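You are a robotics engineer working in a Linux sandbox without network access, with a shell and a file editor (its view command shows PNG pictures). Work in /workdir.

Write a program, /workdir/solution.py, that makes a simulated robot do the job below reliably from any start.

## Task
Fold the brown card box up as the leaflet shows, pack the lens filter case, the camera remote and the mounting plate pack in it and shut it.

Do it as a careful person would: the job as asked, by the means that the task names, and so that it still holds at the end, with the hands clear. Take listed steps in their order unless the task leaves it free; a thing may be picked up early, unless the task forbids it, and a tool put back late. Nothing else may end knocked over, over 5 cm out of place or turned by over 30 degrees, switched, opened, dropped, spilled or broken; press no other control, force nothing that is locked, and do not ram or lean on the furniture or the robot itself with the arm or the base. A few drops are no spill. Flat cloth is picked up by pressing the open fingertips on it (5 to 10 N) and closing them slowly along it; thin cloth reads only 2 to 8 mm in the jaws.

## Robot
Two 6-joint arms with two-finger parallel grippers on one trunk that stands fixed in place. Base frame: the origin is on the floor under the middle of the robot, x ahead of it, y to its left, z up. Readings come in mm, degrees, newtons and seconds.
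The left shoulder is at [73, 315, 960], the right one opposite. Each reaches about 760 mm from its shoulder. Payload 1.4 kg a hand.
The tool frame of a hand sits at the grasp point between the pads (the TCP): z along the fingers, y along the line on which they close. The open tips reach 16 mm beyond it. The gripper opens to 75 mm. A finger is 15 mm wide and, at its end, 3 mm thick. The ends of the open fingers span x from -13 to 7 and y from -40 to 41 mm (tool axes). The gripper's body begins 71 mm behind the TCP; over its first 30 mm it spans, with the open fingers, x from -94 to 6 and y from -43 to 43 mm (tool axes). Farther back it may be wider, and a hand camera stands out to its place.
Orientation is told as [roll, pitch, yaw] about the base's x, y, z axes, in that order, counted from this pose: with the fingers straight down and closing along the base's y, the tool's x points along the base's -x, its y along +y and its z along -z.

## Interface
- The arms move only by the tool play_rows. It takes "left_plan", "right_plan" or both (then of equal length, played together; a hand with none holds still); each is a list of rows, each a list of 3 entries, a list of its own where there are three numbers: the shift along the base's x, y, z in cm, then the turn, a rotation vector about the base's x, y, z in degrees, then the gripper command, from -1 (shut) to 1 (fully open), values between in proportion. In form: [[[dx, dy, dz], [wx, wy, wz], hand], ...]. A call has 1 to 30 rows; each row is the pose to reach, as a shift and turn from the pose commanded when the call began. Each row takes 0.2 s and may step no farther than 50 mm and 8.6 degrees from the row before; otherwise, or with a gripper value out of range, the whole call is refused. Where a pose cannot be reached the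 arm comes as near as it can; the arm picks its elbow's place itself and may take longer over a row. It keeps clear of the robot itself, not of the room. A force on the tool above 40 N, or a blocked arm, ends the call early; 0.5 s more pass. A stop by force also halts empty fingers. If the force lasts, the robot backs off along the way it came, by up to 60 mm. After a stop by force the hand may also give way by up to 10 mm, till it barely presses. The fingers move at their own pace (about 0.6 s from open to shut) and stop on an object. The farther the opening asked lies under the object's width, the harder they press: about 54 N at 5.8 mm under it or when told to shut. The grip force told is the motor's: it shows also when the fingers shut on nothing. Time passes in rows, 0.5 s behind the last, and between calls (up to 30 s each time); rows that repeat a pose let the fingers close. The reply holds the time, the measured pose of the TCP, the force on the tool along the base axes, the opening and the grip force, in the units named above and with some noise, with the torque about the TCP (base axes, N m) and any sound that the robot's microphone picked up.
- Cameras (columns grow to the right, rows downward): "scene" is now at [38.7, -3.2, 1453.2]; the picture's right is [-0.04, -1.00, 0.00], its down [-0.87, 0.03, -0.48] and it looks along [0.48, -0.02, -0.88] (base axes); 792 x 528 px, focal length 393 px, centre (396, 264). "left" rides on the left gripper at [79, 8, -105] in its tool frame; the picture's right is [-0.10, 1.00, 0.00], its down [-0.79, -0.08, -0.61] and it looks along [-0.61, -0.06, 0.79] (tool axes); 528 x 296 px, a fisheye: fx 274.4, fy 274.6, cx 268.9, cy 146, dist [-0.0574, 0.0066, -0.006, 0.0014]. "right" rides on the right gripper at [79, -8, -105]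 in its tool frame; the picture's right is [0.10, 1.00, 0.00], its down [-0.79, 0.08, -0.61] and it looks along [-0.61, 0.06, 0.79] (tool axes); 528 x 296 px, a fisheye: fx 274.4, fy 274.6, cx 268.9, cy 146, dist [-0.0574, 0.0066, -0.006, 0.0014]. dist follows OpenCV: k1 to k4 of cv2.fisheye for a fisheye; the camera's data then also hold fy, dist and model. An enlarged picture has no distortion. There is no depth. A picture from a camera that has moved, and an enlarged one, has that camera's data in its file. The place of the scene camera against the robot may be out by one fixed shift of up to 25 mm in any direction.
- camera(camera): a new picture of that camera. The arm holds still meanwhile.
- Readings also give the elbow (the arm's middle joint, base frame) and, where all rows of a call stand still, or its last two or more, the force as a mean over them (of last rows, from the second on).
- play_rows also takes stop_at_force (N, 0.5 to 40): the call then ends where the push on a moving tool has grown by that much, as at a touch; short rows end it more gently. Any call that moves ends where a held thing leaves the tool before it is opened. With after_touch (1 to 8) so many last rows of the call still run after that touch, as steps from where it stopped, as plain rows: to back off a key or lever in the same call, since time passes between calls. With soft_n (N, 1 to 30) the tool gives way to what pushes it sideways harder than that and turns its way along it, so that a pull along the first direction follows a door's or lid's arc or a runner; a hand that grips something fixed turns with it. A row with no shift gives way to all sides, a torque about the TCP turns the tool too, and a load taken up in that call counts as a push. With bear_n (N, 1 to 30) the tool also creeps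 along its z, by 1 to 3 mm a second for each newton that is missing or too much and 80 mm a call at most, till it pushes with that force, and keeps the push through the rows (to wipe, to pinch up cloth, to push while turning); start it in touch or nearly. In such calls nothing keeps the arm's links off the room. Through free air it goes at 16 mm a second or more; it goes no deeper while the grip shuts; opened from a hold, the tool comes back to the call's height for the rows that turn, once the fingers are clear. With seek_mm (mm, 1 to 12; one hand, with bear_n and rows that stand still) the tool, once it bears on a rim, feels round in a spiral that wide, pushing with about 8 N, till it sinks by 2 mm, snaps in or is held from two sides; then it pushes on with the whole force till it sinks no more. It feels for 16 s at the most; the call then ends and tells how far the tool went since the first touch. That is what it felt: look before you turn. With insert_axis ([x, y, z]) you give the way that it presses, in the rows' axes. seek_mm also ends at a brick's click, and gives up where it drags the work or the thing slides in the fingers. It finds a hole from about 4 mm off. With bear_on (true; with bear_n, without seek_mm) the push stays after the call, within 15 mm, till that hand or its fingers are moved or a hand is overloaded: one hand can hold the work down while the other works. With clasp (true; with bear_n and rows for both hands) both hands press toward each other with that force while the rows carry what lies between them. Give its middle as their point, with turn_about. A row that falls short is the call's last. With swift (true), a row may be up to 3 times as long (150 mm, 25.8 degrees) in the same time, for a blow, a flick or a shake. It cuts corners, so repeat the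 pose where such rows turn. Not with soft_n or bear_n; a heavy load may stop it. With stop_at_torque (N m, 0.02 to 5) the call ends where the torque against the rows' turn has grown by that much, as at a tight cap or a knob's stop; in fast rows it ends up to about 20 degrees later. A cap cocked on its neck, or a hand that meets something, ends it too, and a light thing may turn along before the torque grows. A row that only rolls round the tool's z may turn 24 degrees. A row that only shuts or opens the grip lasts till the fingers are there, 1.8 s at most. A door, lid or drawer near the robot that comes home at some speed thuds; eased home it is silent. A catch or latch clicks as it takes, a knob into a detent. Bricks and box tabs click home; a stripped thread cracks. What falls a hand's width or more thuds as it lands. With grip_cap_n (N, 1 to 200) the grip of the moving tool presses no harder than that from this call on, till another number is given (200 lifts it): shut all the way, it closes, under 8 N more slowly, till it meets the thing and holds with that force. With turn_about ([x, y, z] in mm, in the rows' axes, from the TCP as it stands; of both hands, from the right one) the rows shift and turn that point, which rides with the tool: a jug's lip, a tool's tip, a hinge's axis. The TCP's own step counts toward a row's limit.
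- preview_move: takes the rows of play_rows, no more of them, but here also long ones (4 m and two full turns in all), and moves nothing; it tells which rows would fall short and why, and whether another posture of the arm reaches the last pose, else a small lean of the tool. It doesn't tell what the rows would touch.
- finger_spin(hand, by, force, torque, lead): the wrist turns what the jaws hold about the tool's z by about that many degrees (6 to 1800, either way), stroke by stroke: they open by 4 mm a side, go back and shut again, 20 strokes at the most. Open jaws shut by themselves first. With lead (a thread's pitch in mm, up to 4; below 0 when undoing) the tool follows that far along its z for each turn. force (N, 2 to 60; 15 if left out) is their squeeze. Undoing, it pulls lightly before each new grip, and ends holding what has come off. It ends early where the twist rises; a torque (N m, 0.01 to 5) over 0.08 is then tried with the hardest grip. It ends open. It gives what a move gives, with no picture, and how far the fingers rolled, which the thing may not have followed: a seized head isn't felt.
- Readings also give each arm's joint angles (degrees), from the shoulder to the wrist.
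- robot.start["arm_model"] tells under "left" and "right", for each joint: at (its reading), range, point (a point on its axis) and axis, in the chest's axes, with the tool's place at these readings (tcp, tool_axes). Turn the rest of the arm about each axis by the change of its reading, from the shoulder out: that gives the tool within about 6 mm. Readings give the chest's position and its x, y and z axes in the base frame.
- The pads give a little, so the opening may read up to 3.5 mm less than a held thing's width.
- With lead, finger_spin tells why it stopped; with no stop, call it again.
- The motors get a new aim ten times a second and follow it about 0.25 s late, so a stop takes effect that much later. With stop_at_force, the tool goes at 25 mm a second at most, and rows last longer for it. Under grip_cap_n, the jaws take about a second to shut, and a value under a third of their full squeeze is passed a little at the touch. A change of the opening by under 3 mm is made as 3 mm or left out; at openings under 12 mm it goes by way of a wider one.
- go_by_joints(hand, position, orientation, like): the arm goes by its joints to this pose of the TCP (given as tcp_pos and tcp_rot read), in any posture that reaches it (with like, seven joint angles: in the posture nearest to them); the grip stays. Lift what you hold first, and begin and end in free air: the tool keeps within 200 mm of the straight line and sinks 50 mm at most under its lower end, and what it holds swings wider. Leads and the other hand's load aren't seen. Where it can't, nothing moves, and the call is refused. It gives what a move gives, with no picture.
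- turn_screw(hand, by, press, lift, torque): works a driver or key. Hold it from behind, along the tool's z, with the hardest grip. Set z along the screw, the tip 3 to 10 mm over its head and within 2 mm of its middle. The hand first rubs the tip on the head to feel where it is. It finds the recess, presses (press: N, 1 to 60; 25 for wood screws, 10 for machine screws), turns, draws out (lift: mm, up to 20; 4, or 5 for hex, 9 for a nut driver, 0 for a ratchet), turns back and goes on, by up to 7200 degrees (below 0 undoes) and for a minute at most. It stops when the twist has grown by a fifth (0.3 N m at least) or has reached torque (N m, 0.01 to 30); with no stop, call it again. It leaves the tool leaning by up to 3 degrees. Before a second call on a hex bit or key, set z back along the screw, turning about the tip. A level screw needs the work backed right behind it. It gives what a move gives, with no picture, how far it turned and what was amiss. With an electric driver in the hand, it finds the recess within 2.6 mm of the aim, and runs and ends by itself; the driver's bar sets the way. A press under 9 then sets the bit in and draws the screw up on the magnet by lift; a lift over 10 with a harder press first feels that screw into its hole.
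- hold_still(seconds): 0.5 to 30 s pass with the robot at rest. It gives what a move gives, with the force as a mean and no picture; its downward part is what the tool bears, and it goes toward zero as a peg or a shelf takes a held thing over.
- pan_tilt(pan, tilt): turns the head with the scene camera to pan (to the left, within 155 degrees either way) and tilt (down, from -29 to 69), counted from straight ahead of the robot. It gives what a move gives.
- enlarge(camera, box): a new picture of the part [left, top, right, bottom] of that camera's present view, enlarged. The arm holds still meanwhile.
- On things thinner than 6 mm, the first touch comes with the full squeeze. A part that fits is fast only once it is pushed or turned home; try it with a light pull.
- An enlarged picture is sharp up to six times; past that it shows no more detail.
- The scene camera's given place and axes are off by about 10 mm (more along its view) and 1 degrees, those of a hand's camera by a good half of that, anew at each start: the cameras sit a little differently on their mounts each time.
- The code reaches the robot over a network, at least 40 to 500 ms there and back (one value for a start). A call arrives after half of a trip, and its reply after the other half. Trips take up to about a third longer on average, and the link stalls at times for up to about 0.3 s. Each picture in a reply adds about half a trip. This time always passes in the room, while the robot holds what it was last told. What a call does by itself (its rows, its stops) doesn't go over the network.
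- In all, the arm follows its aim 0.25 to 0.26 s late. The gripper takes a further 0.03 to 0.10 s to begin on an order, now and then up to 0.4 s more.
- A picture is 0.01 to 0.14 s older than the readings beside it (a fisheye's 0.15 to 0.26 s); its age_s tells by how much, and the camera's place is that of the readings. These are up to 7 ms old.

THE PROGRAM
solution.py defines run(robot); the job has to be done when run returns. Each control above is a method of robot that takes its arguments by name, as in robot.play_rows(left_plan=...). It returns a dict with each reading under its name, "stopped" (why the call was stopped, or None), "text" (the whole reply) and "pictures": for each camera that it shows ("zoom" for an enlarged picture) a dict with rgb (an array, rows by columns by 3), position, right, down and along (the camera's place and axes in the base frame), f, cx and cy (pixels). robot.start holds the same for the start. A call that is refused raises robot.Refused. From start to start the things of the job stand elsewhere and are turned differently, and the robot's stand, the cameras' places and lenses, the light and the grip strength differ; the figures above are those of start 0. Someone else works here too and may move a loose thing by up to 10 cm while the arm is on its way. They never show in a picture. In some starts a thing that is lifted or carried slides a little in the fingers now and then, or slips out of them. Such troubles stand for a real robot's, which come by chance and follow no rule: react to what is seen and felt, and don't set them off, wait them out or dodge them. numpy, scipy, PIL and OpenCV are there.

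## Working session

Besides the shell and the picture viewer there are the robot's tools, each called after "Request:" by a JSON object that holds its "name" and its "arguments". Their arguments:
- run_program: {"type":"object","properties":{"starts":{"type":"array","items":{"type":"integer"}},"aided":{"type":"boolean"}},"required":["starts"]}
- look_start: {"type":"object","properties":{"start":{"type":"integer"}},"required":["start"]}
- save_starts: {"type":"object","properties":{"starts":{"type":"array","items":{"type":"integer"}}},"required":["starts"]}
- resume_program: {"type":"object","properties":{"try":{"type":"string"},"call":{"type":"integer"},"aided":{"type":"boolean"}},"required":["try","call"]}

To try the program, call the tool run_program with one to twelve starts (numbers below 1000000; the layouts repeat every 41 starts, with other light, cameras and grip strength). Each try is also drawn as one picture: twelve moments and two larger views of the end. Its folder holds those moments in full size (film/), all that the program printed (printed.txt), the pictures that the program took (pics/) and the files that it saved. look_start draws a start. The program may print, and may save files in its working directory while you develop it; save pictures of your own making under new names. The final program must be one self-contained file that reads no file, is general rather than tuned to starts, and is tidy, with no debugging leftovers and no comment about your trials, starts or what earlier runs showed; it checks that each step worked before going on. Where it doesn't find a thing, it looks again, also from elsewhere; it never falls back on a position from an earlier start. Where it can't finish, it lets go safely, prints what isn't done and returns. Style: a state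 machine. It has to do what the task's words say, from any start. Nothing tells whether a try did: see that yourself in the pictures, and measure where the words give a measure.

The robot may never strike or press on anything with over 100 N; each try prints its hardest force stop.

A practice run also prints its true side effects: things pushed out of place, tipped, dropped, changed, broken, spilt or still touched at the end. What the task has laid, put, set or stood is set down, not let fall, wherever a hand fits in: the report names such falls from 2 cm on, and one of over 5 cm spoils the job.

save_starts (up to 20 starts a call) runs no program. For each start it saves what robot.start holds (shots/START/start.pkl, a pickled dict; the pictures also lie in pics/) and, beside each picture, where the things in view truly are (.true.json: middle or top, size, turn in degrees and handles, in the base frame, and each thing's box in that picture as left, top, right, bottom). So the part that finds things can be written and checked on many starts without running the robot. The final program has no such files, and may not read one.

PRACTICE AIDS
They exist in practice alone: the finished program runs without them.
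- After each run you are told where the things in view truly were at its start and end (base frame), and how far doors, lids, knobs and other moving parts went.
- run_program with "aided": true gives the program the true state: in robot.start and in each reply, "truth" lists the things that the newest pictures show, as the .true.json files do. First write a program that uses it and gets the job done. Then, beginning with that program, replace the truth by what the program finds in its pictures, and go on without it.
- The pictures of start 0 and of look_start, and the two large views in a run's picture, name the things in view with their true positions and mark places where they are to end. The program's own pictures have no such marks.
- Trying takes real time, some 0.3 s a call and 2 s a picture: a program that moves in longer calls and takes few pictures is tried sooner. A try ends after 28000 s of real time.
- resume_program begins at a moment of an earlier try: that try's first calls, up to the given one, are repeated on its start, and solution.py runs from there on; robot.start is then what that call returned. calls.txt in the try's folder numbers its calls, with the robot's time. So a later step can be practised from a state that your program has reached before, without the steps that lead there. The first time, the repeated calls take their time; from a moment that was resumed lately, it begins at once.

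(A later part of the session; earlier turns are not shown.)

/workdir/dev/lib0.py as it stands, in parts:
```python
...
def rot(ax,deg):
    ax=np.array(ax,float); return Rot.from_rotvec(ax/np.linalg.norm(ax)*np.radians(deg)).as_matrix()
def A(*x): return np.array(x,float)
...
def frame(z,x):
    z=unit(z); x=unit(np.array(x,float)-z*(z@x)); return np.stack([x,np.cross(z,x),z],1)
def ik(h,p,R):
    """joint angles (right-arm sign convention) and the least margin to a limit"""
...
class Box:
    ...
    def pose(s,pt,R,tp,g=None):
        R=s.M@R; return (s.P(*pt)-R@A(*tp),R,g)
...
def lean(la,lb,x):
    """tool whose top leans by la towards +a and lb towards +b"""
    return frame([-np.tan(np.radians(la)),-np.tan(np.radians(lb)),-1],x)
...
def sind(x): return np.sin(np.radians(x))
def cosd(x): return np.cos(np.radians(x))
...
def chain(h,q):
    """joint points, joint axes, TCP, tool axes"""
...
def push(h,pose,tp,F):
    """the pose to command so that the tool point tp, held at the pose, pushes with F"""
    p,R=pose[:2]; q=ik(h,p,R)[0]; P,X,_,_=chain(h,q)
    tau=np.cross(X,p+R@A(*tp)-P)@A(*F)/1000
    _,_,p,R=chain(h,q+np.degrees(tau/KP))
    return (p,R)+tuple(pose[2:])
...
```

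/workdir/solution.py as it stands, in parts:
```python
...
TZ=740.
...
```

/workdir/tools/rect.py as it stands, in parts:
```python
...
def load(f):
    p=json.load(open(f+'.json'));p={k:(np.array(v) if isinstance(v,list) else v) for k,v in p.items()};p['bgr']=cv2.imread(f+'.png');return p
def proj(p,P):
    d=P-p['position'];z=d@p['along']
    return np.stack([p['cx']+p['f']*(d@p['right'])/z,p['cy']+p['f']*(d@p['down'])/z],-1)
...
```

View /workdir/runs/016_start36/film.png

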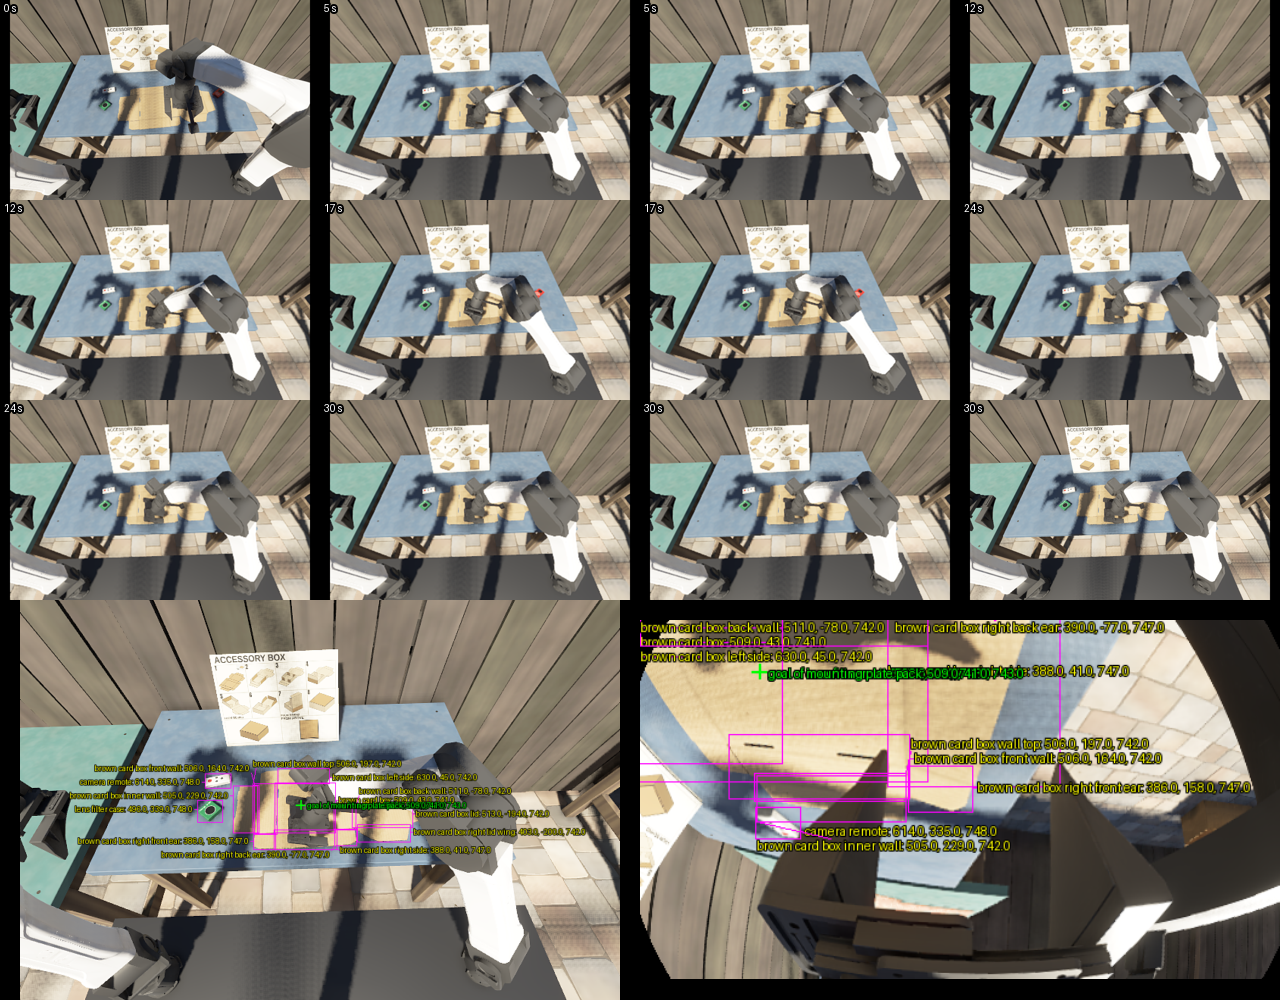

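View /workdir/view/leaf.png

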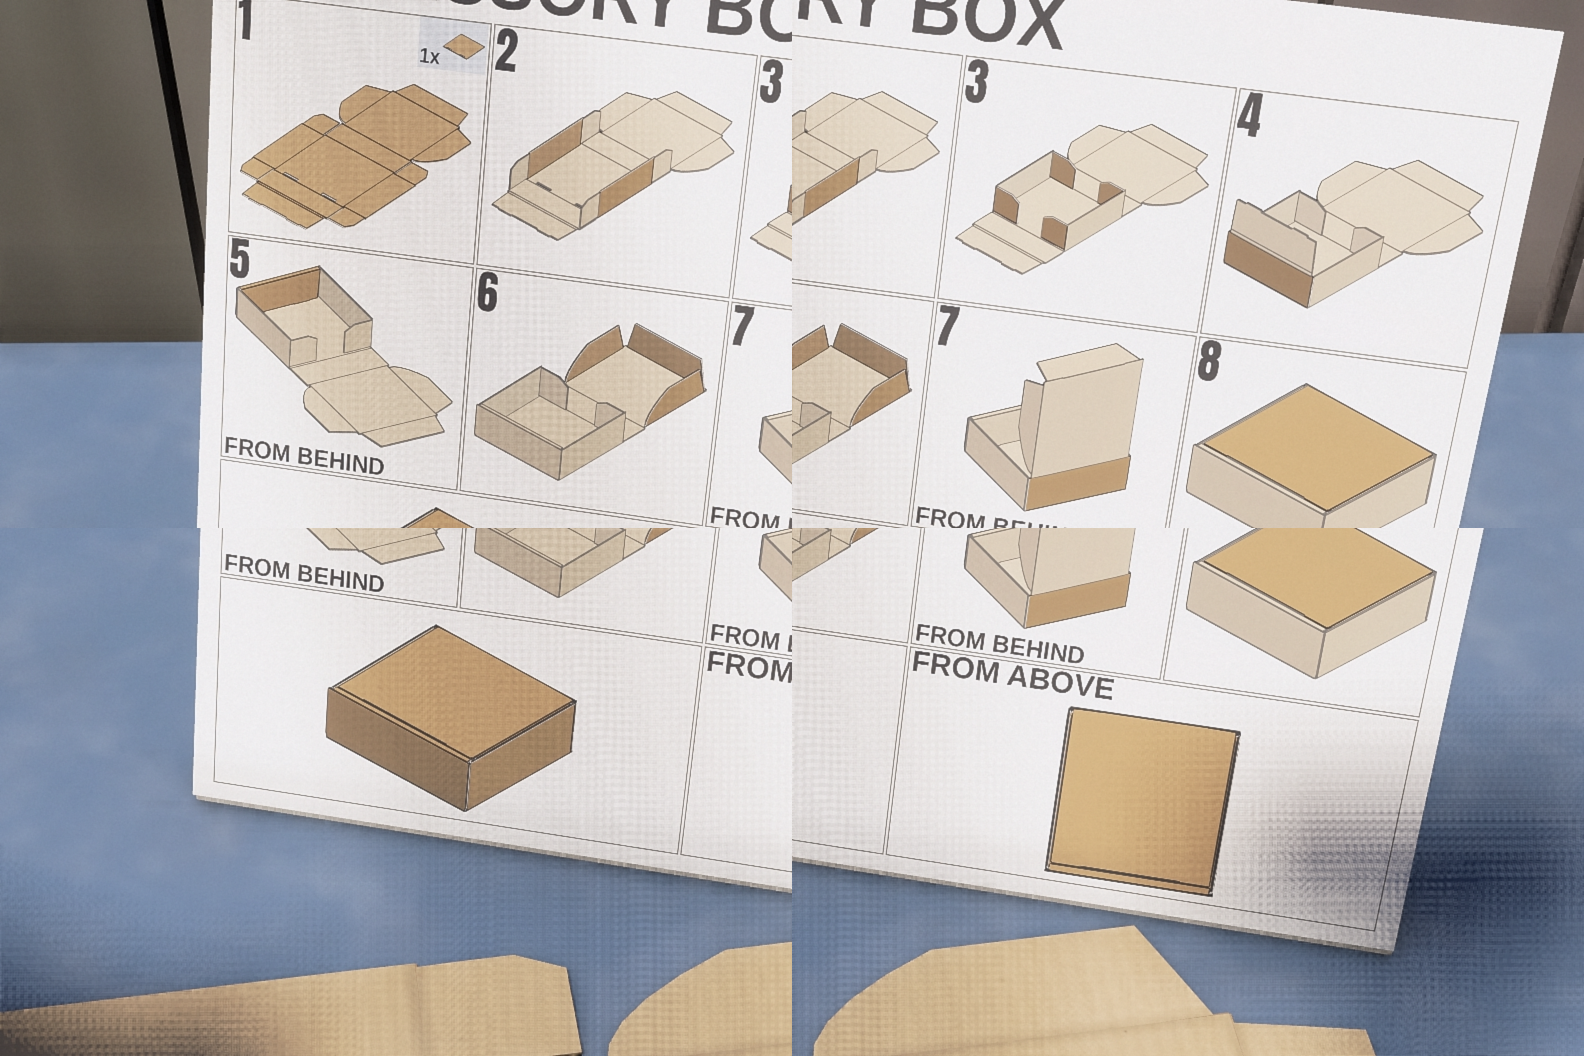

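View /workdir/view/mont0.png

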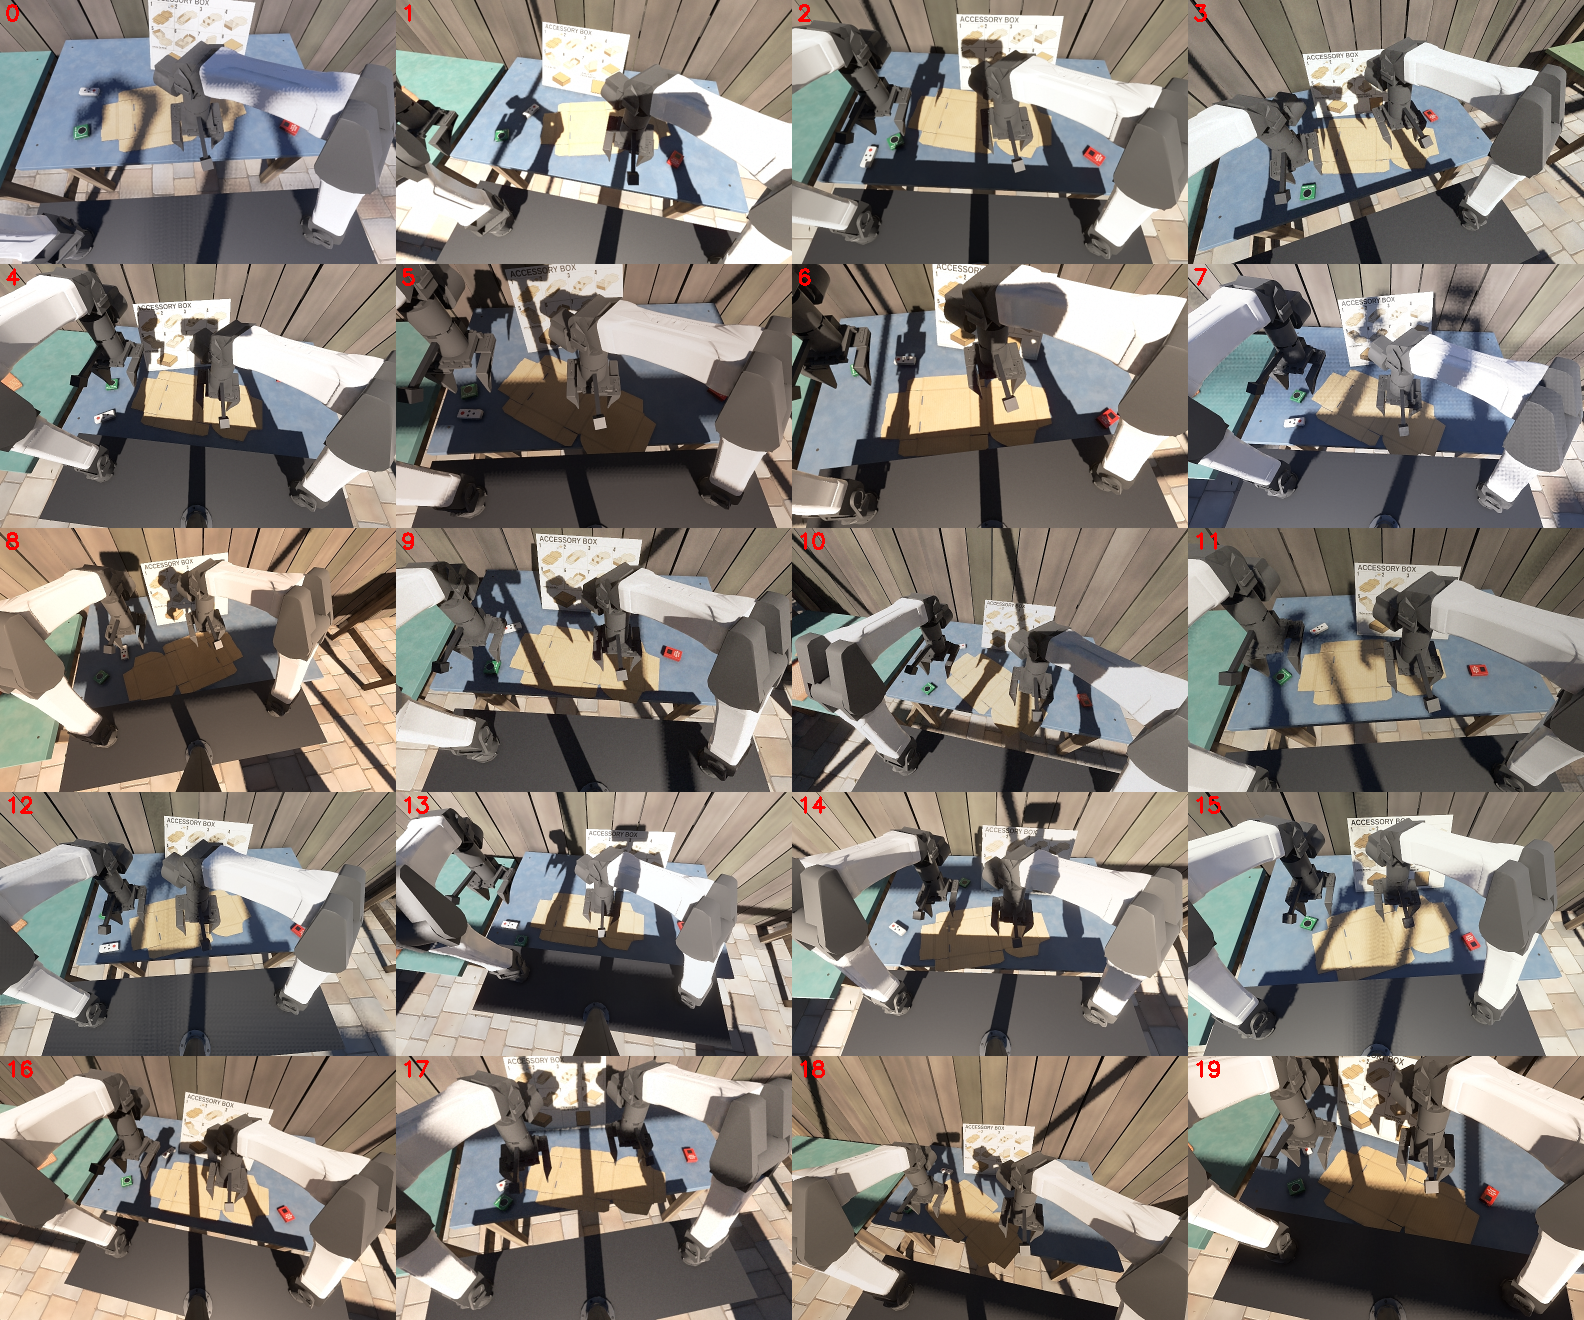

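```bash
cd /workdir && python -c "
import json
for t in json.load(open('shots/3/pics/000_scene.true.json'))[:30]: print(t)
" | cut -c1-260 | head -12
cat > tools/top.py <<'E'
import json,numpy as np,cv2,sys
sys.path.insert(0,'tools')
from rect import load,proj
ims=[]
for s in range(40):
    p=load(f'shots/{s}/pics/000_scene')
    Y,X=np.meshgrid(np.arange(750,-750,-5.),np.arange(950,50,-5.))
    uv=proj(p,np.stack([X,Y,X*0+740],-1)).astype(np.float32)
    im=cv2.remap(p['bgr'],uv[...,0],uv[...,1],cv2.INTER_LINEAR)
    for x in(200,300,400,500,600): cv2.line(im,(0,(950-x)//5),(300,(950-x)//5),(0,0,255) if x==300 else (0,255,255),1) if x in(300,500) else 0
    cv2.line(im,(150,0),(150,180),(0,255,255),1)
    cv2.putText(im,str(s),(2,14),0,.5,(0,0,255),2)
    ims.append(im)
cv2.imwrite('view/a.png',np.vstack([np.hstack(ims[i:i+5]) for i in range(0,40,5)]))
E
python tools/top.py
```

```text
Traceback (most recent call last):
  File "<string>", line 3, in <module>
    for t in json.load(open('shots/3/pics/000_scene.true.json'))[:30]: print(t)
             ~~~~~~~~~~~~~~~~~~~~~~~~~~~~~~~~~~~~~~~~~~~~~~~~~~~^^^^^
KeyError: slice(None, 30, None)
```

View /workdir/view/a.png

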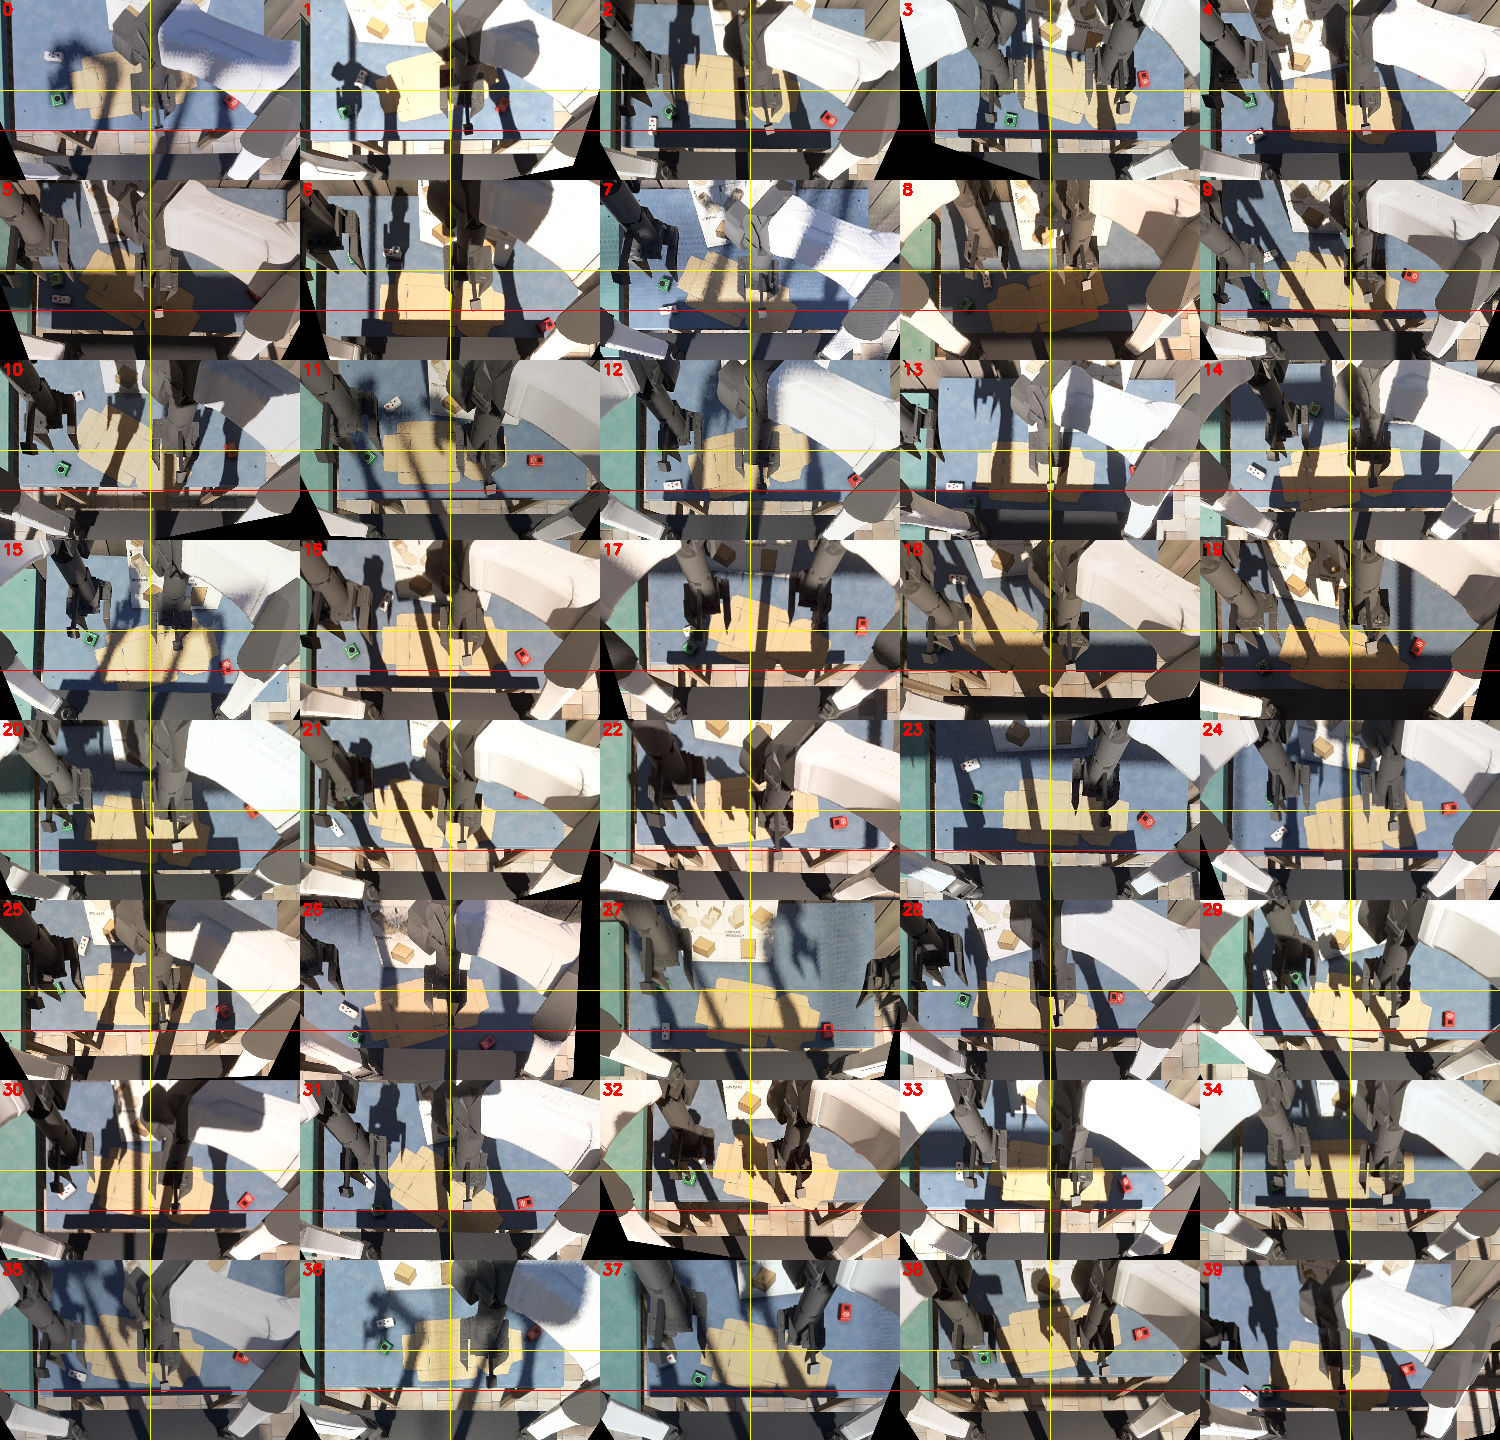

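```bash
cd /workdir && cat > tools/reach.py <<'E'
exec(open('dev/lib0.py').read())
import pickle
def jac(h,q):
    P,X,p,R=chain(h,q); return np.hstack([np.cross(X,p-P)/1000,X]).T
def amp(h,q):
    Ji=np.linalg.pinv(jac(h,q).T); fr=A(.5,.9,.7,.12,.1,.05)
    return np.linalg.norm(np.abs(Ji[:3])@fr)
if __name__=='__main__':
    for s in (0,3,6,8,13,19,26,32,34,36):
        t=json=__import__('json').load(open(f'shots/{s}/pics/000_scene.true.json'))
        t=t if isinstance(t,list) else [v for v in t.values() if isinstance(v,list)][0]
        print(s,[(x['name'][:14],x.get('centre'),x.get('yaw'),x.get('size')) for x in t if 'leaf' in x['name'] or x['name']=='brown card box'])
    # e4 pose
    B=Box((483,36),4)
    for phi in(0,14,26,32,38):
        R=rot([0,1,0],phi)@lean(0,-30,[0,-1,0]); sy=np.sign((R@A(0,1,0))[0])
        ps=B.pose((-92,0,3),R,(0,sy*27,16)); q,m=ik('right',*ps[:2]); pc=push('right',ps,(0,sy*27,16),(0,0,-22)); qc,mc=ik('right',*pc[:2])
        print(phi,q,'%.0f'%m,'amp %.1f'%amp('right',q),qc,'%.0f'%mc)
E
python tools/reach.py
```

```text
0 [('brown card box', [519.0, 156.0, 741.0], -172.0, [183.0, 183.0, 3.0])]
3 [('brown card box', [505.0, -41.0, 741.0], 163.0, [183.0, 183.0, 3.0])]
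6 [('brown card box', [336.0, 125.0, 741.0], 177.0, [183.0, 183.0, 3.0])]
8 [('brown card box', [361.0, -64.0, 741.0], 15.0, [183.0, 183.0, 3.0])]
13 [('brown card box', [382.0, 173.0, 741.0], 178.0, [183.0, 183.0, 3.0])]
19 [('brown card box', [342.0, 105.0, 741.0], 162.0, [183.0, 183.0, 3.0])]
26 [('brown card box', [365.0, 184.0, 741.0], -164.0, [183.0, 183.0, 3.0])]
32 [('brown card box', [508.0, -26.0, 741.0], 167.0, [183.0, 183.0, 3.0])]
34 [('brown card box', [487.0, 70.0, 741.0], -177.0, [183.0, 183.0, 3.0])]
36 [('brown card box', [486.0, 35.0, 741.0], -176.0, [183.0, 183.0, 3.0])]
0 [ 41.7  41.9 102.4  16.3  23.3 -48.2] 65 amp 8.7 [ 41.7  48.9 106.6  26.2  20.3 -46.5] 62
14 [ 38.3  50.4  84.6  37.7  32.1 -49.8] 50 amp 9.8 [ 38.3  57.4  88.4  40.8  25.4 -49.5] 47
26 [ 35.8  61.5  64.5  58.4  38.7 -52.7] 30 amp 12.4 [ 35.8  68.5  67.8  55.3  29.4 -53.6] 33
32 [ 34.7  69.3  50.8  70.7  41.6 -54.6] 17 amp 16.0 [ 34.7  76.2  53.9  64.5  31.4 -56.1] 24
38 [ 33.7  81.7  28.   87.8  44.3 -56.9] 0 amp 39.1 [ 33.7  88.6  30.8  78.5  33.4 -59. ] 6
```

```bash
cd /workdir && cat > tools/reach2.py <<'E'
exec(open('tools/reach.py').read().split("if __name__")[0])
def foldpose(c,inw,phi,beta,cam,w=60):
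    """c crease point (world), inw inward unit, cam = +-1 side of camera along the crease"""
    t=np.cross([0,0,1],inw)*cam
    z=-(A(0,0,1)*cosd(phi)+inw*sind(phi))*cosd(beta)-t*sind(beta)
    R=frame(z,t); y=R[:,1]*np.sign(R[:,1]@inw)
    return c+inw*10-y*w/2-16*z,R
def score(h,c,inw,phis=(-5,15,30,40)):
    best=None
    for cam in(1,-1):
        for beta in(-30,-15,0,15,30):
            m=1e9;a=0
            for phi in phis:
                q,mm=ik(h,*foldpose(c,inw,phi,beta,cam)); m=min(m,mm); a=max(a,amp(h,q))
            s=a+max(0,15-m)*2+abs(beta)*.01
            if best is None or s<best[0]: best=(s,a,m,cam,beta)
    return best
if __name__=='__main__':
  for name,pt,inw in(('near side',(-91,0),(1,0)),('far side',(91,0),(-1,0)),('near wing',(-87,-255),(1,0)),('far wing',(87,-255),(-1,0)),('flap',(0,-324),(0,1)),('inner',(0,157),(0,-1))):
    print(name)
    for yaw in(-20,0,20):
      for xc in(370,400,430,460):
        out=''
        for yc in(-80,0,80,160):
            B=Box((xc,yc),yaw)
            for h in('left','right'):
                s,a,m,cam,beta=score(h,B.P(*pt,3),B.M@A(*inw,0))
                out+=' %s%3.0f/%3.0f b%+d'%(h[0],min(a,99),m,beta) if m>0 else ' '+h[0]+' '*12
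            out+=' |'
        print(yaw,xc,out)
E
python tools/reach2.py
```

```text
near side
-20 370  l 15/  7 b+30 r  9/ 40 b+15 | l  9/ 17 b-30 r  9/ 41 b+30 | l  8/ 19 b-30 r  9/ 43 b+30 | l  8/ 17 b-15 r 11/ 45 b+30 |
-20 400  l 12/  7 b-30 r  9/ 36 b+30 | l 10/ 13 b-30 r  9/ 40 b+30 | l  9/ 13 b-30 r 10/ 42 b+30 | l  8/ 11 b-30 r 13/ 41 b+30 |
-20 430  l             r  9/ 40 b+30 | l 12/  5 b-30 r  9/ 40 b+30 | l 10/  6 b-30 r 11/ 41 b+30 | l  9/  5 b-15 r 19/ 18 b+30 |
-20 460  l             r  9/ 40 b+30 | l             r 10/ 40 b+30 | l             r 13/ 41 b+30 | l             r             |
0 370  l 11/ 39 b+30 r  9/ 23 b+15 | l  9/ 38 b+30 r  9/ 38 b+30 | l  9/ 23 b+15 r 11/ 39 b+30 | l  9/ 17 b+0 r 17/ 23 b+30 |
0 400  l 13/ 30 b+30 r  9/ 28 b+30 | l 10/ 31 b+30 r 10/ 31 b+30 | l  9/ 28 b+30 r 13/ 30 b+30 | l  8/ 24 b-30 r             |
0 430  l 17/ 19 b+30 r 10/ 21 b+30 | l 11/ 23 b+30 r 11/ 23 b+30 | l 10/ 21 b+30 r 17/ 19 b+30 | l  8/ 21 b-30 r             |
0 460  l             r 11/ 13 b+30 | l 15/ 13 b+30 r 15/ 13 b+30 | l 11/ 13 b+30 r             | l  8/ 16 b-30 r             |
20 370  l  9/ 43 b+30 r  8/ 19 b-30 | l  9/ 41 b+30 r  9/ 17 b-30 | l  9/ 40 b+15 r 15/  7 b+30 | l  9/ 22 b+0 r             |
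20 400  l 10/ 42 b+30 r  9/ 13 b-30 | l  9/ 40 b+30 r 10/ 13 b-30 | l  9/ 36 b+30 r 12/  7 b-30 | l  9/ 30 b+15 r             |
20 430  l 11/ 41 b+30 r 10/  6 b-30 | l  9/ 40 b+30 r 12/  5 b-30 | l  9/ 40 b+30 r             | l  9/ 31 b+30 r             |
20 460  l 13/ 41 b+30 r             | l 10/ 40 b+30 r             | l  9/ 40 b+30 r             | l  9/ 33 b+30 r             |
far side
-20 370  l             r  9/ 41 b+30 | l 21/ 15 b-30 r  9/ 54 b+30 | l 13/ 27 b-15 r 11/ 61 b+30 | l 11/ 30 b+0 r 20/ 16 b+30 |
-20 400  l             r  9/ 47 b+30 | l             r 10/ 59 b+30 | l 25/ 10 b-15 r 14/ 38 b+30 | l 14/ 24 b+0 r             |
-20 430  l             r 10/ 53 b+30 | l             r 13/ 45 b+30 | l             r 23/ 12 b+30 | l 33/  5 b+15 r             |
-20 460  l             r 13/ 37 b+30 | l             r 20/ 16 b+30 | l             r             | l             r             |
0 370  l 25/ 10 b+30 r 10/ 44 b+30 | l 12/ 45 b+30 r 12/ 45 b+30 | l 10/ 44 b+30 r 25/ 10 b+30 | l  9/ 26 b-30 r             |
0 400  l             r 10/ 15 b-30 | l 17/ 21 b+30 r 17/ 21 b+30 | l 10/ 15 b-30 r             | l 10/ 26 b-30 r             |
0 430  l             r 13/ 16 b-30 | l 17/  6 b-30 r 17/  6 b-30 | l 13/ 16 b-30 r             | l 13/ 26 b-30 r             |
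0 460  l             r 30/  7 b-30 | l             r             | l 30/  7 b-30 r             | l 27/  8 b-30 r             |
20 370  l 11/ 61 b+30 r 13/ 27 b-15 | l  9/ 54 b+30 r 21/ 15 b-30 | l  9/ 41 b+30 r             | l  8/ 32 b+30 r             |
20 400  l 14/ 38 b+30 r 25/ 10 b-15 | l 10/ 59 b+30 r             | l  9/ 47 b+30 r             | l  9/ 39 b+30 r             |
20 430  l 23/ 12 b+30 r             | l 13/ 45 b+30 r             | l 10/ 53 b+30 r             | l 10/ 47 b+30 r             |
20 460  l             r             | l 20/ 16 b+30 r             | l 13/ 37 b+30 r             | l 12/ 42 b+30 r             |
near wing
-20 370  l             r  9/ 26 b-30 | l             r  9/ 20 b-30 | l 14/ 21 b+30 r  9/ 36 b+0 | l 10/ 30 b+30 r  9/ 37 b+0 |
-20 400  l             r  9/ 21 b-30 | l             r  9/ 23 b-15 | l 21/ 11 b+30 r  9/ 32 b+0 | l 11/ 22 b+30 r  9/ 40 b+15 |
-20 430  l             r  8/ 16 b-30 | l             r  9/ 18 b-15 | l             r  9/ 27 b+0 | l 13/ 14 b+30 r  9/ 44 b+15 |
-20 460  l             r  9/ 15 b-15 | l             r  9/ 21 b+0 | l             r  9/ 21 b+0 | l 11/  4 b-30 r  9/ 38 b+15 |
0 370  l             r  9/ 15 b-30 | l             r  9/ 18 b+0 | l 26/  9 b+30 r  9/ 17 b+0 | l 12/ 37 b+30 r  9/ 22 b+15 |
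0 400  l             r  8/ 15 b+0 | l             r  8/ 15 b+0 | l             r  8/ 25 b-30 | l 14/ 28 b+30 r  9/ 26 b+30 |
0 430  l             r  9/ 12 b-30 | l             r  9/ 13 b-30 | l             r  8/ 20 b-30 | l 24/ 11 b+30 r 10/ 19 b+30 |
0 460  l             r 10/  6 b-30 | l             r 10/  7 b-30 | l             r  9/ 14 b-30 | l             r  9/ 11 b-30 |
20 370  l             r  9/ 21 b-30 | l             r 10/ 11 b-30 | l             r             | l 13/ 41 b+30 r             |
20 400  l             r  9/ 18 b-30 | l             r 11/  6 b-30 | l             r             | l 20/ 16 b+30 r             |
20 430  l             r 10/ 12 b-30 | l             r 12/  0 b-30 | l             r             | l             r             |
20 460  l             r 12/  5 b-30 | l             r             | l             r             | l             r             |
far wing
-20 370  l             r  8/ 28 b-15 | l             r  8/ 39 b-15 | l             r  9/ 37 b+0 | l 15/ 33 b+30 r  8/ 37 b+15 |
-20 400  l             r  8/ 24 b+0 | l             r  8/ 30 b+0 | l             r  9/ 42 b+0 | l 14/  9 b-30 r  9/ 42 b+15 |
-20 430  l             r  8/ 31 b+0 | l             r  8/ 16 b-15 | l             r  8/ 34 b+15 | l 25/ 10 b-30 r  8/ 34 b+30 |
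-20 460  l             r  9/ 21 b+0 | l             r  8/ 16 b-15 | l             r  8/ 32 b+30 | l             r  9/ 41 b+30 |
0 370  l             r  9/ 29 b+0 | l             r  9/ 28 b+0 | l             r  9/ 23 b-15 | l 36/  5 b+30 r  9/ 16 b-30 |
0 400  l             r 10/ 29 b+0 | l             r 10/ 28 b+0 | l             r 10/ 23 b-15 | l             r 10/ 17 b-30 |
0 430  l             r 13/ 24 b+0 | l             r 13/ 24 b+0 | l             r 12/ 29 b-30 | l             r 12/ 17 b-30 |
0 460  l             r 32/  6 b+0 | l             r 31/  6 b+0 | l             r 23/ 11 b-30 | l             r 22/ 12 b-30 |
20 370  l             r 12/ 24 b-30 | l             r 21/ 14 b-15 | l             r             | l             r             |
20 400  l             r 19/ 18 b-30 | l             r             | l             r             | l             r             |
20 430  l             r             | l             r             | l             r             | l             r             |
20 460  l             r             | l             r             | l             r             | l             r             |
flap
-20 370  l             r  8/ 35 b-15 | l             r  8/ 28 b-15 | l             r  8/ 29 b+0 | l 10/ 53 b+30 r  9/ 18 b+0 |
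-20 400  l             r  8/ 45 b+0 | l             r  8/ 37 b+0 | l             r  9/ 26 b+0 | l 11/ 55 b+30 r  9/ 22 b+15 |
-20 430  l             r  8/ 45 b+0 | l             r  8/ 33 b+0 | l             r  9/ 29 b+15 | l 11/ 55 b+30 r 10/ 20 b+15 |
-20 460  l             r  8/ 40 b+0 | l             r  8/ 29 b+0 | l             r  9/ 32 b+15 | l 12/ 47 b+30 r  9/ 28 b+30 |
0 370  l             r  8/ 48 b+0 | l             r  8/ 47 b+0 | l             r  9/ 44 b+15 | l 19/  5 b-30 r  9/ 32 b+30 |
0 400  l             r  8/ 49 b+15 | l             r  8/ 46 b+15 | l             r  8/ 34 b+30 | l 27/  1 b-30 r  9/ 39 b+30 |
0 430  l             r  8/ 40 b+30 | l             r  8/ 42 b+30 | l             r  8/ 42 b+30 | l             r  9/ 40 b+30 |
0 460  l             r  8/ 47 b+30 | l             r  8/ 47 b+30 | l             r  8/ 42 b+30 | l             r  9/ 40 b+30 |
20 370  l             r  8/ 43 b+30 | l             r  8/ 46 b+30 | l             r  8/ 51 b+30 | l             r  8/ 46 b+30 |
20 400  l             r  9/ 51 b+30 | l             r  8/ 54 b+30 | l             r  8/ 53 b+30 | l             r  9/ 47 b+30 |
20 430  l             r  9/ 59 b+30 | l             r  8/ 60 b+30 | l             r  8/ 53 b+30 | l             r  9/ 48 b+30 |
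20 460  l             r 10/ 62 b+30 | l             r  9/ 61 b+30 | l             r  9/ 54 b+30 | l             r 10/ 49 b+30 |
inner
-20 370  l  9/ 41 b+30 r 15/ 16 b-30 | l  8/ 44 b+30 r             | l  8/ 40 b+30 r             | l  8/ 49 b+15 r             |
-20 400  l  9/ 42 b+30 r 21/ 13 b-30 | l  8/ 45 b+30 r             | l  8/ 47 b+30 r             | l  8/ 39 b+30 r             |
-20 430  l 10/ 43 b+30 r             | l  8/ 46 b+30 r             | l  8/ 52 b+30 r             | l  8/ 46 b+30 r             |
-20 460  l 10/ 44 b+30 r             | l  9/ 48 b+30 r             | l  8/ 53 b+30 r             | l  8/ 54 b+30 r             |
0 370  l 10/ 38 b+30 r 11/ 51 b+30 | l  9/ 32 b+30 r 16/  5 b-30 | l  9/ 44 b+15 r             | l  8/ 45 b+0 r             |
0 400  l 10/ 38 b+30 r 12/ 49 b+30 | l  9/ 39 b+30 r 20/  1 b-30 | l  8/ 35 b+30 r             | l  8/ 46 b+15 r             |
0 430  l 11/ 38 b+30 r 14/ 35 b+30 | l  9/ 40 b+30 r             | l  8/ 42 b+30 r             | l  8/ 42 b+30 r             |
0 460  l 12/ 37 b+30 r 19/ 18 b+30 | l  9/ 40 b+30 r             | l  8/ 42 b+30 r             | l  8/ 47 b+30 r             |
20 370  l  9/ 18 b-30 r  9/ 46 b+30 | l  9/ 21 b+15 r 11/ 54 b+30 | l  9/ 28 b+15 r             | l  8/ 34 b+0 r             |
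20 400  l 10/ 14 b-30 r  9/ 52 b+30 | l  9/ 29 b+30 r 12/ 46 b+30 | l  9/ 33 b+15 r             | l  8/ 30 b+0 r             |
20 430  l 10/  9 b-30 r  9/ 58 b+30 | l 10/ 28 b+30 r 14/ 33 b+30 | l  9/ 29 b+30 r             | l  8/ 43 b+15 r             |
20 460  l 11/  5 b-30 r 10/ 65 b+30 | l 10/ 27 b+30 r 18/ 20 b+30 | l  9/ 36 b+30 r             | l  8/ 34 b+30 r             |
```

```bash
cd /workdir && cat > dev/lib1.py <<'E'
import numpy as np, cv2, pickle
from scipy.spatial.transform import Rotation as Rot
np.set_printoptions(precision=1,suppress=True,linewidth=200)
LOG=open('log.txt','w')
def log(*a):
    print(*['%.1f'%x if isinstance(x,(float,np.floating)) else x for x in a],file=LOG,flush=True)
R0=np.diag([-1.,1,-1]); TZ=740.
def A(*x): return np.array(x,float)
UP=A(0,0,1)
def rpy(r,p,y): return Rot.from_euler('xyz',[r,p,y],degrees=True).as_matrix()@R0
def torpy(R): return Rot.from_matrix(R@R0).as_euler('xyz',degrees=True)
def unit(v): v=np.array(v,float); return v/np.linalg.norm(v)
def rot(ax,deg): return Rot.from_rotvec(unit(ax)*np.radians(deg)).as_matrix()
def sind(x): return np.sin(np.radians(x))
def cosd(x): return np.cos(np.radians(x))
def atand(y,x): return np.degrees(np.arctan2(y,x))
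def frame(z,x):
    z=unit(z); x=unit(np.array(x,float)-z*(z@x)); return np.stack([x,np.cross(z,x),z],1)
def ik(h,p,R):
    W=np.array(p)-166.3*R[:,2]-44*R[:,0]-A(60,300 if h=='left' else -300,960)
    j1=np.arctan2(W[1],W[0]); Q=rot([0,0,1],-np.degrees(j1))@R
    z=Q[:,2]; j5=np.arcsin(np.clip(z[1],-1,1)); pitch=np.arctan2(-z[2],z[0])
    u=A(np.cos(pitch),0,-np.sin(pitch)); x0=A(-np.sin(pitch),0,-np.cos(pitch))
    j6=np.arctan2(Q[:,0]@np.cross(z,x0),Q[:,0]@x0)
    r=np.hypot(W[0],W[1])-20-74*u[0]; zz=W[2]-74*u[2]; D=np.hypot(r,zz); L1,L2=264,np.hypot(245,60)
    reach=L1+L2-D; D=min(D,L1+L2-1e-6)
    up=np.arctan2(zz,r)+np.arccos((L1**2+D*D-L2**2)/(2*L1*D)); fo=np.arctan2(zz,r)-np.arccos((L2**2+D*D-L1**2)/(2*L2*D))-np.arctan2(60,245)
    j2=90-np.degrees(up); j3=90-np.degrees(fo)-j2; j4=np.degrees(pitch+fo)
    q=A(np.degrees(j1),j2,j3,j4,np.degrees(j5),np.degrees(j6))
    return q,min(reach,88-abs(q[3]),88-abs(q[4]),118-abs(q[5]),175-j3)
KP=A(80,80,80,10,10,10)
def chain(h,q):
    o=A(60,300 if h=='left' else -300,960); P=[];X=[]
    M=rot([0,0,1],q[0]); P.append(o);X.append(A(0,0,1))
    p=o+M@A(20,0,0); y=M[:,1]; P.append(p);X.append(y)
    M=M@rot([0,1,0],q[1]); p=p+M@A(0,0,264); P.append(p);X.append(y)
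    M=M@rot([0,1,0],q[2]-90); p=p+M@A(245,0,60); P.append(p);X.append(y)
    M=M@rot([0,1,0],q[3]); p=p+M@A(74,0,0); P.append(p);X.append(M[:,2])
    M=M@rot([0,0,1],q[4]); P.append(p);X.append(M[:,0])
    M=M@rot([1,0,0],q[5]); R=M@np.array([[0,0,1.],[0,1,0],[-1,0,0]])
    return np.array(P),np.array(X),p+R@A(44,0,166.3),R
def loaded(h,p,R,F,at,M=None):
    """pose to command so that the tool, held at (p,R), pushes with F at the point `at` and twists with M"""
    q=ik(h,p,R)[0]; P,X,p0,R0_=chain(h,q)
    tau=np.cross(X,at-P)@F/1000+(0 if M is None else X@M)
    _,_,p1,R1=chain(h,q+np.degrees(tau/KP))
    return p+p1-p0,R1@R0_.T@R
TIP=A(0,0,16)
def grip(w): return float(np.clip(w/37.5-1,-1,1))
def aim(h,pt,R,w=None,tp=TIP,F=None,at=None,M=None):
    p=pt-R@tp
    if F is not None: p,R=loaded(h,p,R,np.array(F,float),pt if at is None else at,M)
    return (p,R,None if w is None else grip(w))
class Rig:
    def __init__(s,robot):
        s.r=robot; s.last=robot.start; s.n=0; s.T={}; s.note(robot.start)
        s.cmd={h:[s.pos(h),s.R(h),grip(s.w(h))] for h in('left','right')}
    def note(s,r):
        s.fresh=set()
        for t in r.get('truth',[]):
            n=t['name'].replace('brown card box','').strip() or 'box'; s.T[n]=t; s.fresh.add(n)
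    def pos(s,h): return np.array(s.last[h+'_tcp_pos'],float)
    def R(s,h): return rpy(*s.last[h+'_tcp_rot'])
    def F(s,h): return np.array(s.last[h+'_ft_force'],float)
    def Tq(s,h): return np.array(s.last[h+'_ft_torque'],float)
    def w(s,h): return s.last[h+'_opening']
    def pt(s,h,tp=TIP): return s.pos(h)+s.R(h)@tp
    def call(s,name,**k):
        r=getattr(s.r,name)(**k); s.n+=1
        if 'left_tcp_pos' in r: s.last=r
        s.note(r)
        for l in r['text'].split('\n'):
            if not l.startswith(('clock','left_','right_','chest','head pan','taken','stops so far')) and 'joints allow' not in l and 'times; it has' not in l: log('  !',s.n,l[:260])
        return r
    def joints(s,h,pose):
        p,R=pose[:2]
        r=s.call('go_by_joints',hand=h,position=[float(x) for x in p],orientation=[float(x) for x in torpy(R)])
        s.cmd[h][0]=np.array(p,float); s.cmd[h][1]=R
    def move(s,step=30,turn=7,hold=0,**k):
        W={h:k.pop(h) for h in('left','right') if h in k}
        n=max(len(w) for w in W.values())
        cur={h:list(s.cmd[h]) for h in W}; rows={h:[] for h in W}
        for i in range(n):
            nx={}; m=1
            for h,w in W.items():
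                t=list(w[min(i,len(w)-1)])+[None]*2
                t=[cur[h][j] if t[j] is None else t[j] for j in range(3)]; t[0]=np.array(t[0],float); nx[h]=t
                m=max(m,int(np.ceil(np.linalg.norm(t[0]-cur[h][0])/step-1e-6)),int(np.ceil(np.degrees(Rot.from_matrix(t[1]@cur[h][1].T).magnitude())/turn-1e-6)))
            for h in W:
                rv=Rot.from_matrix(nx[h][1]@cur[h][1].T).as_rotvec()
                for j in range(1,m+1):
                    f=j/m; rows[h].append([cur[h][0]+(nx[h][0]-cur[h][0])*f,Rot.from_rotvec(rv*f).as_matrix()@cur[h][1],nx[h][2]])
                cur[h]=nx[h]
        for h in W: rows[h]+=[rows[h][-1]]*hold
        N=len(rows[h])
        for a in range(0,N,30):
            kw={}
            for h in W:
                p0,Rc,_=s.cmd[h]
                kw[h+'_plan']=[[((p-p0)/10).tolist(),np.degrees(Rot.from_matrix(R@Rc.T).as_rotvec()).tolist(),float(g)] for p,R,g in rows[h][a:a+30]]
            r=s.call('play_rows',**kw,**k)
            if r['stopped'] or 'out of reach' in r['text']:
                for h in W: s.cmd[h]=[s.pos(h),s.R(h),rows[h][a][2]]
                return False
            for h in W: s.cmd[h]=list(rows[h][a:a+30][-1])
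        return True
    def servo(s,h,pose,tol=1.5,n=3):
        p,R=pose[:2]
        for i in range(n):
            e=p-s.pos(h)
            if np.linalg.norm(e)<tol: break
            s.move(**{h:[(s.cmd[h][0]+e,R@s.R(h).T@s.cmd[h][1])]})
        return s.cmd[h][0]-p
    def zoom(s,P,w):
        if not hasattr(s,'scene'): s.scene=s.call('camera',camera='scene')['pictures']['scene']
        p=s.scene; d=np.array(P)-p['position']; z=d@p['along']
        u,v=p['cx']+p['f']*d@p['right']/z,p['cy']+p['f']*d@p['down']/z
        hw=w/2*p['f']/z
        return s.call('enlarge',camera='scene',box=[int(u-hw),int(v-hw*2/3),int(u+hw),int(v+hw*2/3)])
    def angles(s):
        return ' '.join(''.join(w[0] for w in n.split())+('=' if n in s.fresh else '~')+'%.0f'%t['now'] for n,t in sorted(s.T.items()) if 'now' in t and abs(t['now'])>.5)
    def tb(s):
        t=s.T['box']; return '%s%s y%d t%d'%('' if 'box' in s.fresh else '~',t['centre'][:2],(t['yaw']+360)%360-180,t['tilt'])
    def box(s):
        t=s.T['box']; return Box(t['centre'],(t['yaw']+360)%360-180)
class Box:
    def __init__(s,c,yaw): s.c=A(c[0],c[1],TZ); s.yaw=yaw; s.M=rot([0,0,1],yaw)
    def P(s,a,b,z): return s.c+s.M@A(a,b,z)
    def V(s,a,b,z): return s.M@A(a,b,z)
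    def of(s,p): return s.M.T@(p-s.c)
def handR(inw,phi,beta,cam):
    t=np.cross(UP,inw)*cam
    return frame(-(UP*cosd(phi)+inw*sind(phi))*cosd(beta)-t*sind(beta),t)
PARK={'left':(A(250,480,1000),rpy(0,0,0),1),'right':(A(250,-480,1000),rpy(0,0,0),1)}
def drag(g,B,T):
    pts={'left':(-20,110),'right':(-20,-200)}
    R={'left':handR(A(1,0,0),0,20,1),'right':handR(A(1,0,0),0,20,-1)}
    def at(X,z,F=None): return {h:[aim(h,X.P(*pts[h],z),R[h],0,F=F)] for h in pts}
    for h in pts: g.joints(h,at(B,60)[h][0])
    g.move(**at(B,12),hold=2)
    g.move(**at(B,3,(0,0,-4)),step=10)
    g.move(**at(T,3,(0,0,-4)),step=15)
    g.move(**at(T,12),step=5); g.move(**at(T,80))
    log('drag',g.tb())
E
cat > dev/fold1.py <<'E'
def fold(g,h,c,inw,L,beta,cam,name,over=25,d=11,P=18):
    t=np.cross(UP,inw); sy=np.sign(handR(inw,0,beta,cam)[:,1]@inw)
    def f1(w): return A(0,sy*w/2,16)
    def phi(): return np.degrees(np.arcsin(-sy*g.R(h)[2,1]))
    def loc(p): return A((p-c)@inw,(p-c)@t,p[2]-TZ)
    def st(tag):
        w=g.w(h); log(g.n,tag,loc(g.pt(h,f1(w))),loc(g.pt(h,f1(-w))),'phi',phi(),'w',w,'gf',g.last[h+'_grasp_force'],'F',A(g.F(h)@inw,g.F(h)@t,g.F(h)[2]),'T %.2f'%(g.Tq(h)@t),g.tb(),g.angles())
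    def pose(an,ph,w,gw,P=0,x=0): return aim(h,an,handR(inw,ph,beta,cam),gw,f1(w),-UP*P,an+inw*x)
    an=c+inw*d+UP*3
    g.joints(h,pose(an+UP*60,-2,75,75))
    g.move(**{h:[pose(an+UP*10,-2,75,75)]},hold=1)
    bias=g.servo(h,pose(an+UP*10,-2,75,75)); st('above')
    ph=-2.
    g.move(**{h:[pose(an+bias,ph,75,75,2,-37),pose(an+bias,ph,75,75,P,-25)]},step=12); st('down')
    for i in range(4):
        x=-(g.Tq(h)@t+.016*g.F(h)@inw)/g.F(h)[2]*1000
        if 0<x<25: break
        ph+=np.clip((12-x)*.1,-4,4)
        g.move(**{h:[pose(an+bias,ph,75,75,P,-25)]}); st('level %.0f'%x)
    lev=phi(); an=g.pt(h,f1(g.w(h))); 
    g.move(**{h:[pose(an,ph,L+d,0,P,-25)]},grip_cap_n=5,hold=4); st('shut')
    for k in range(5):
        w=g.w(h)
        if w<30: break
        for a in(8,20,38):
            g.move(**{h:[pose(an,lev+a,g.w(h),0,P,min(a,20))]},turn=4,grip_cap_n=15); st('roll %d'%a)
        w=g.w(h)
        if w<30: break
        g.move(**{h:[pose(an,lev+24,w,None,P,5)]},turn=5)
        g.move(**{h:[pose(an,lev+14,w,None,12,0),pose(an,lev+10,75,75,12,0),pose(an,lev+5,75,75,12,0)]},turn=5,hold=1); st('back')
        g.move(**{h:[pose(an,lev+5,w+5,0,P,0)]},grip_cap_n=12,hold=4); st('again')
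    an=g.pt(h,f1(g.w(h)))
    g.move(**{h:[pose(an,lev+10,4,0,6,20)]},grip_cap_n=20,hold=4); st('grip')
    an=g.pt(h,f1(g.w(h)))
    for a in(over-8,over):
        g.move(**{h:[pose(an,lev+2+a,4,0,8,50)]},turn=4); st('over')
    g.move(**{h:[pose(an,lev+2,4,0,3,0)]},turn=5); st('upright')
    g.move(**{h:[pose(an+UP*5,lev+2,4,40)]},hold=2)
    g.move(**{h:[pose(an+UP*90,lev+2,4,40)]}); st('free')
E
cat > dev/e5.py <<'E'
def run(robot):
    g=Rig(robot)
    drag(g,g.box(),Box((420,-10),-20))
    g.joints('left',PARK['left'])
    g.call('camera',camera='scene')
    B=g.box(); fold(g,'right',B.P(-91.6,0,0),B.V(1,0,0),59,30,-1,'near')
    g.call('camera',camera='scene')
    B=g.box(); fold(g,'right',B.P(91.6,0,0),B.V(-1,0,0),59,30,1,'far')
    g.joints('right',PARK['right'])
    g.zoom(g.box().P(0,0,0),500); print(g.angles())
E
cat dev/lib1.py dev/fold1.py dev/e5.py > solution.py
```

```text
(no output)
```

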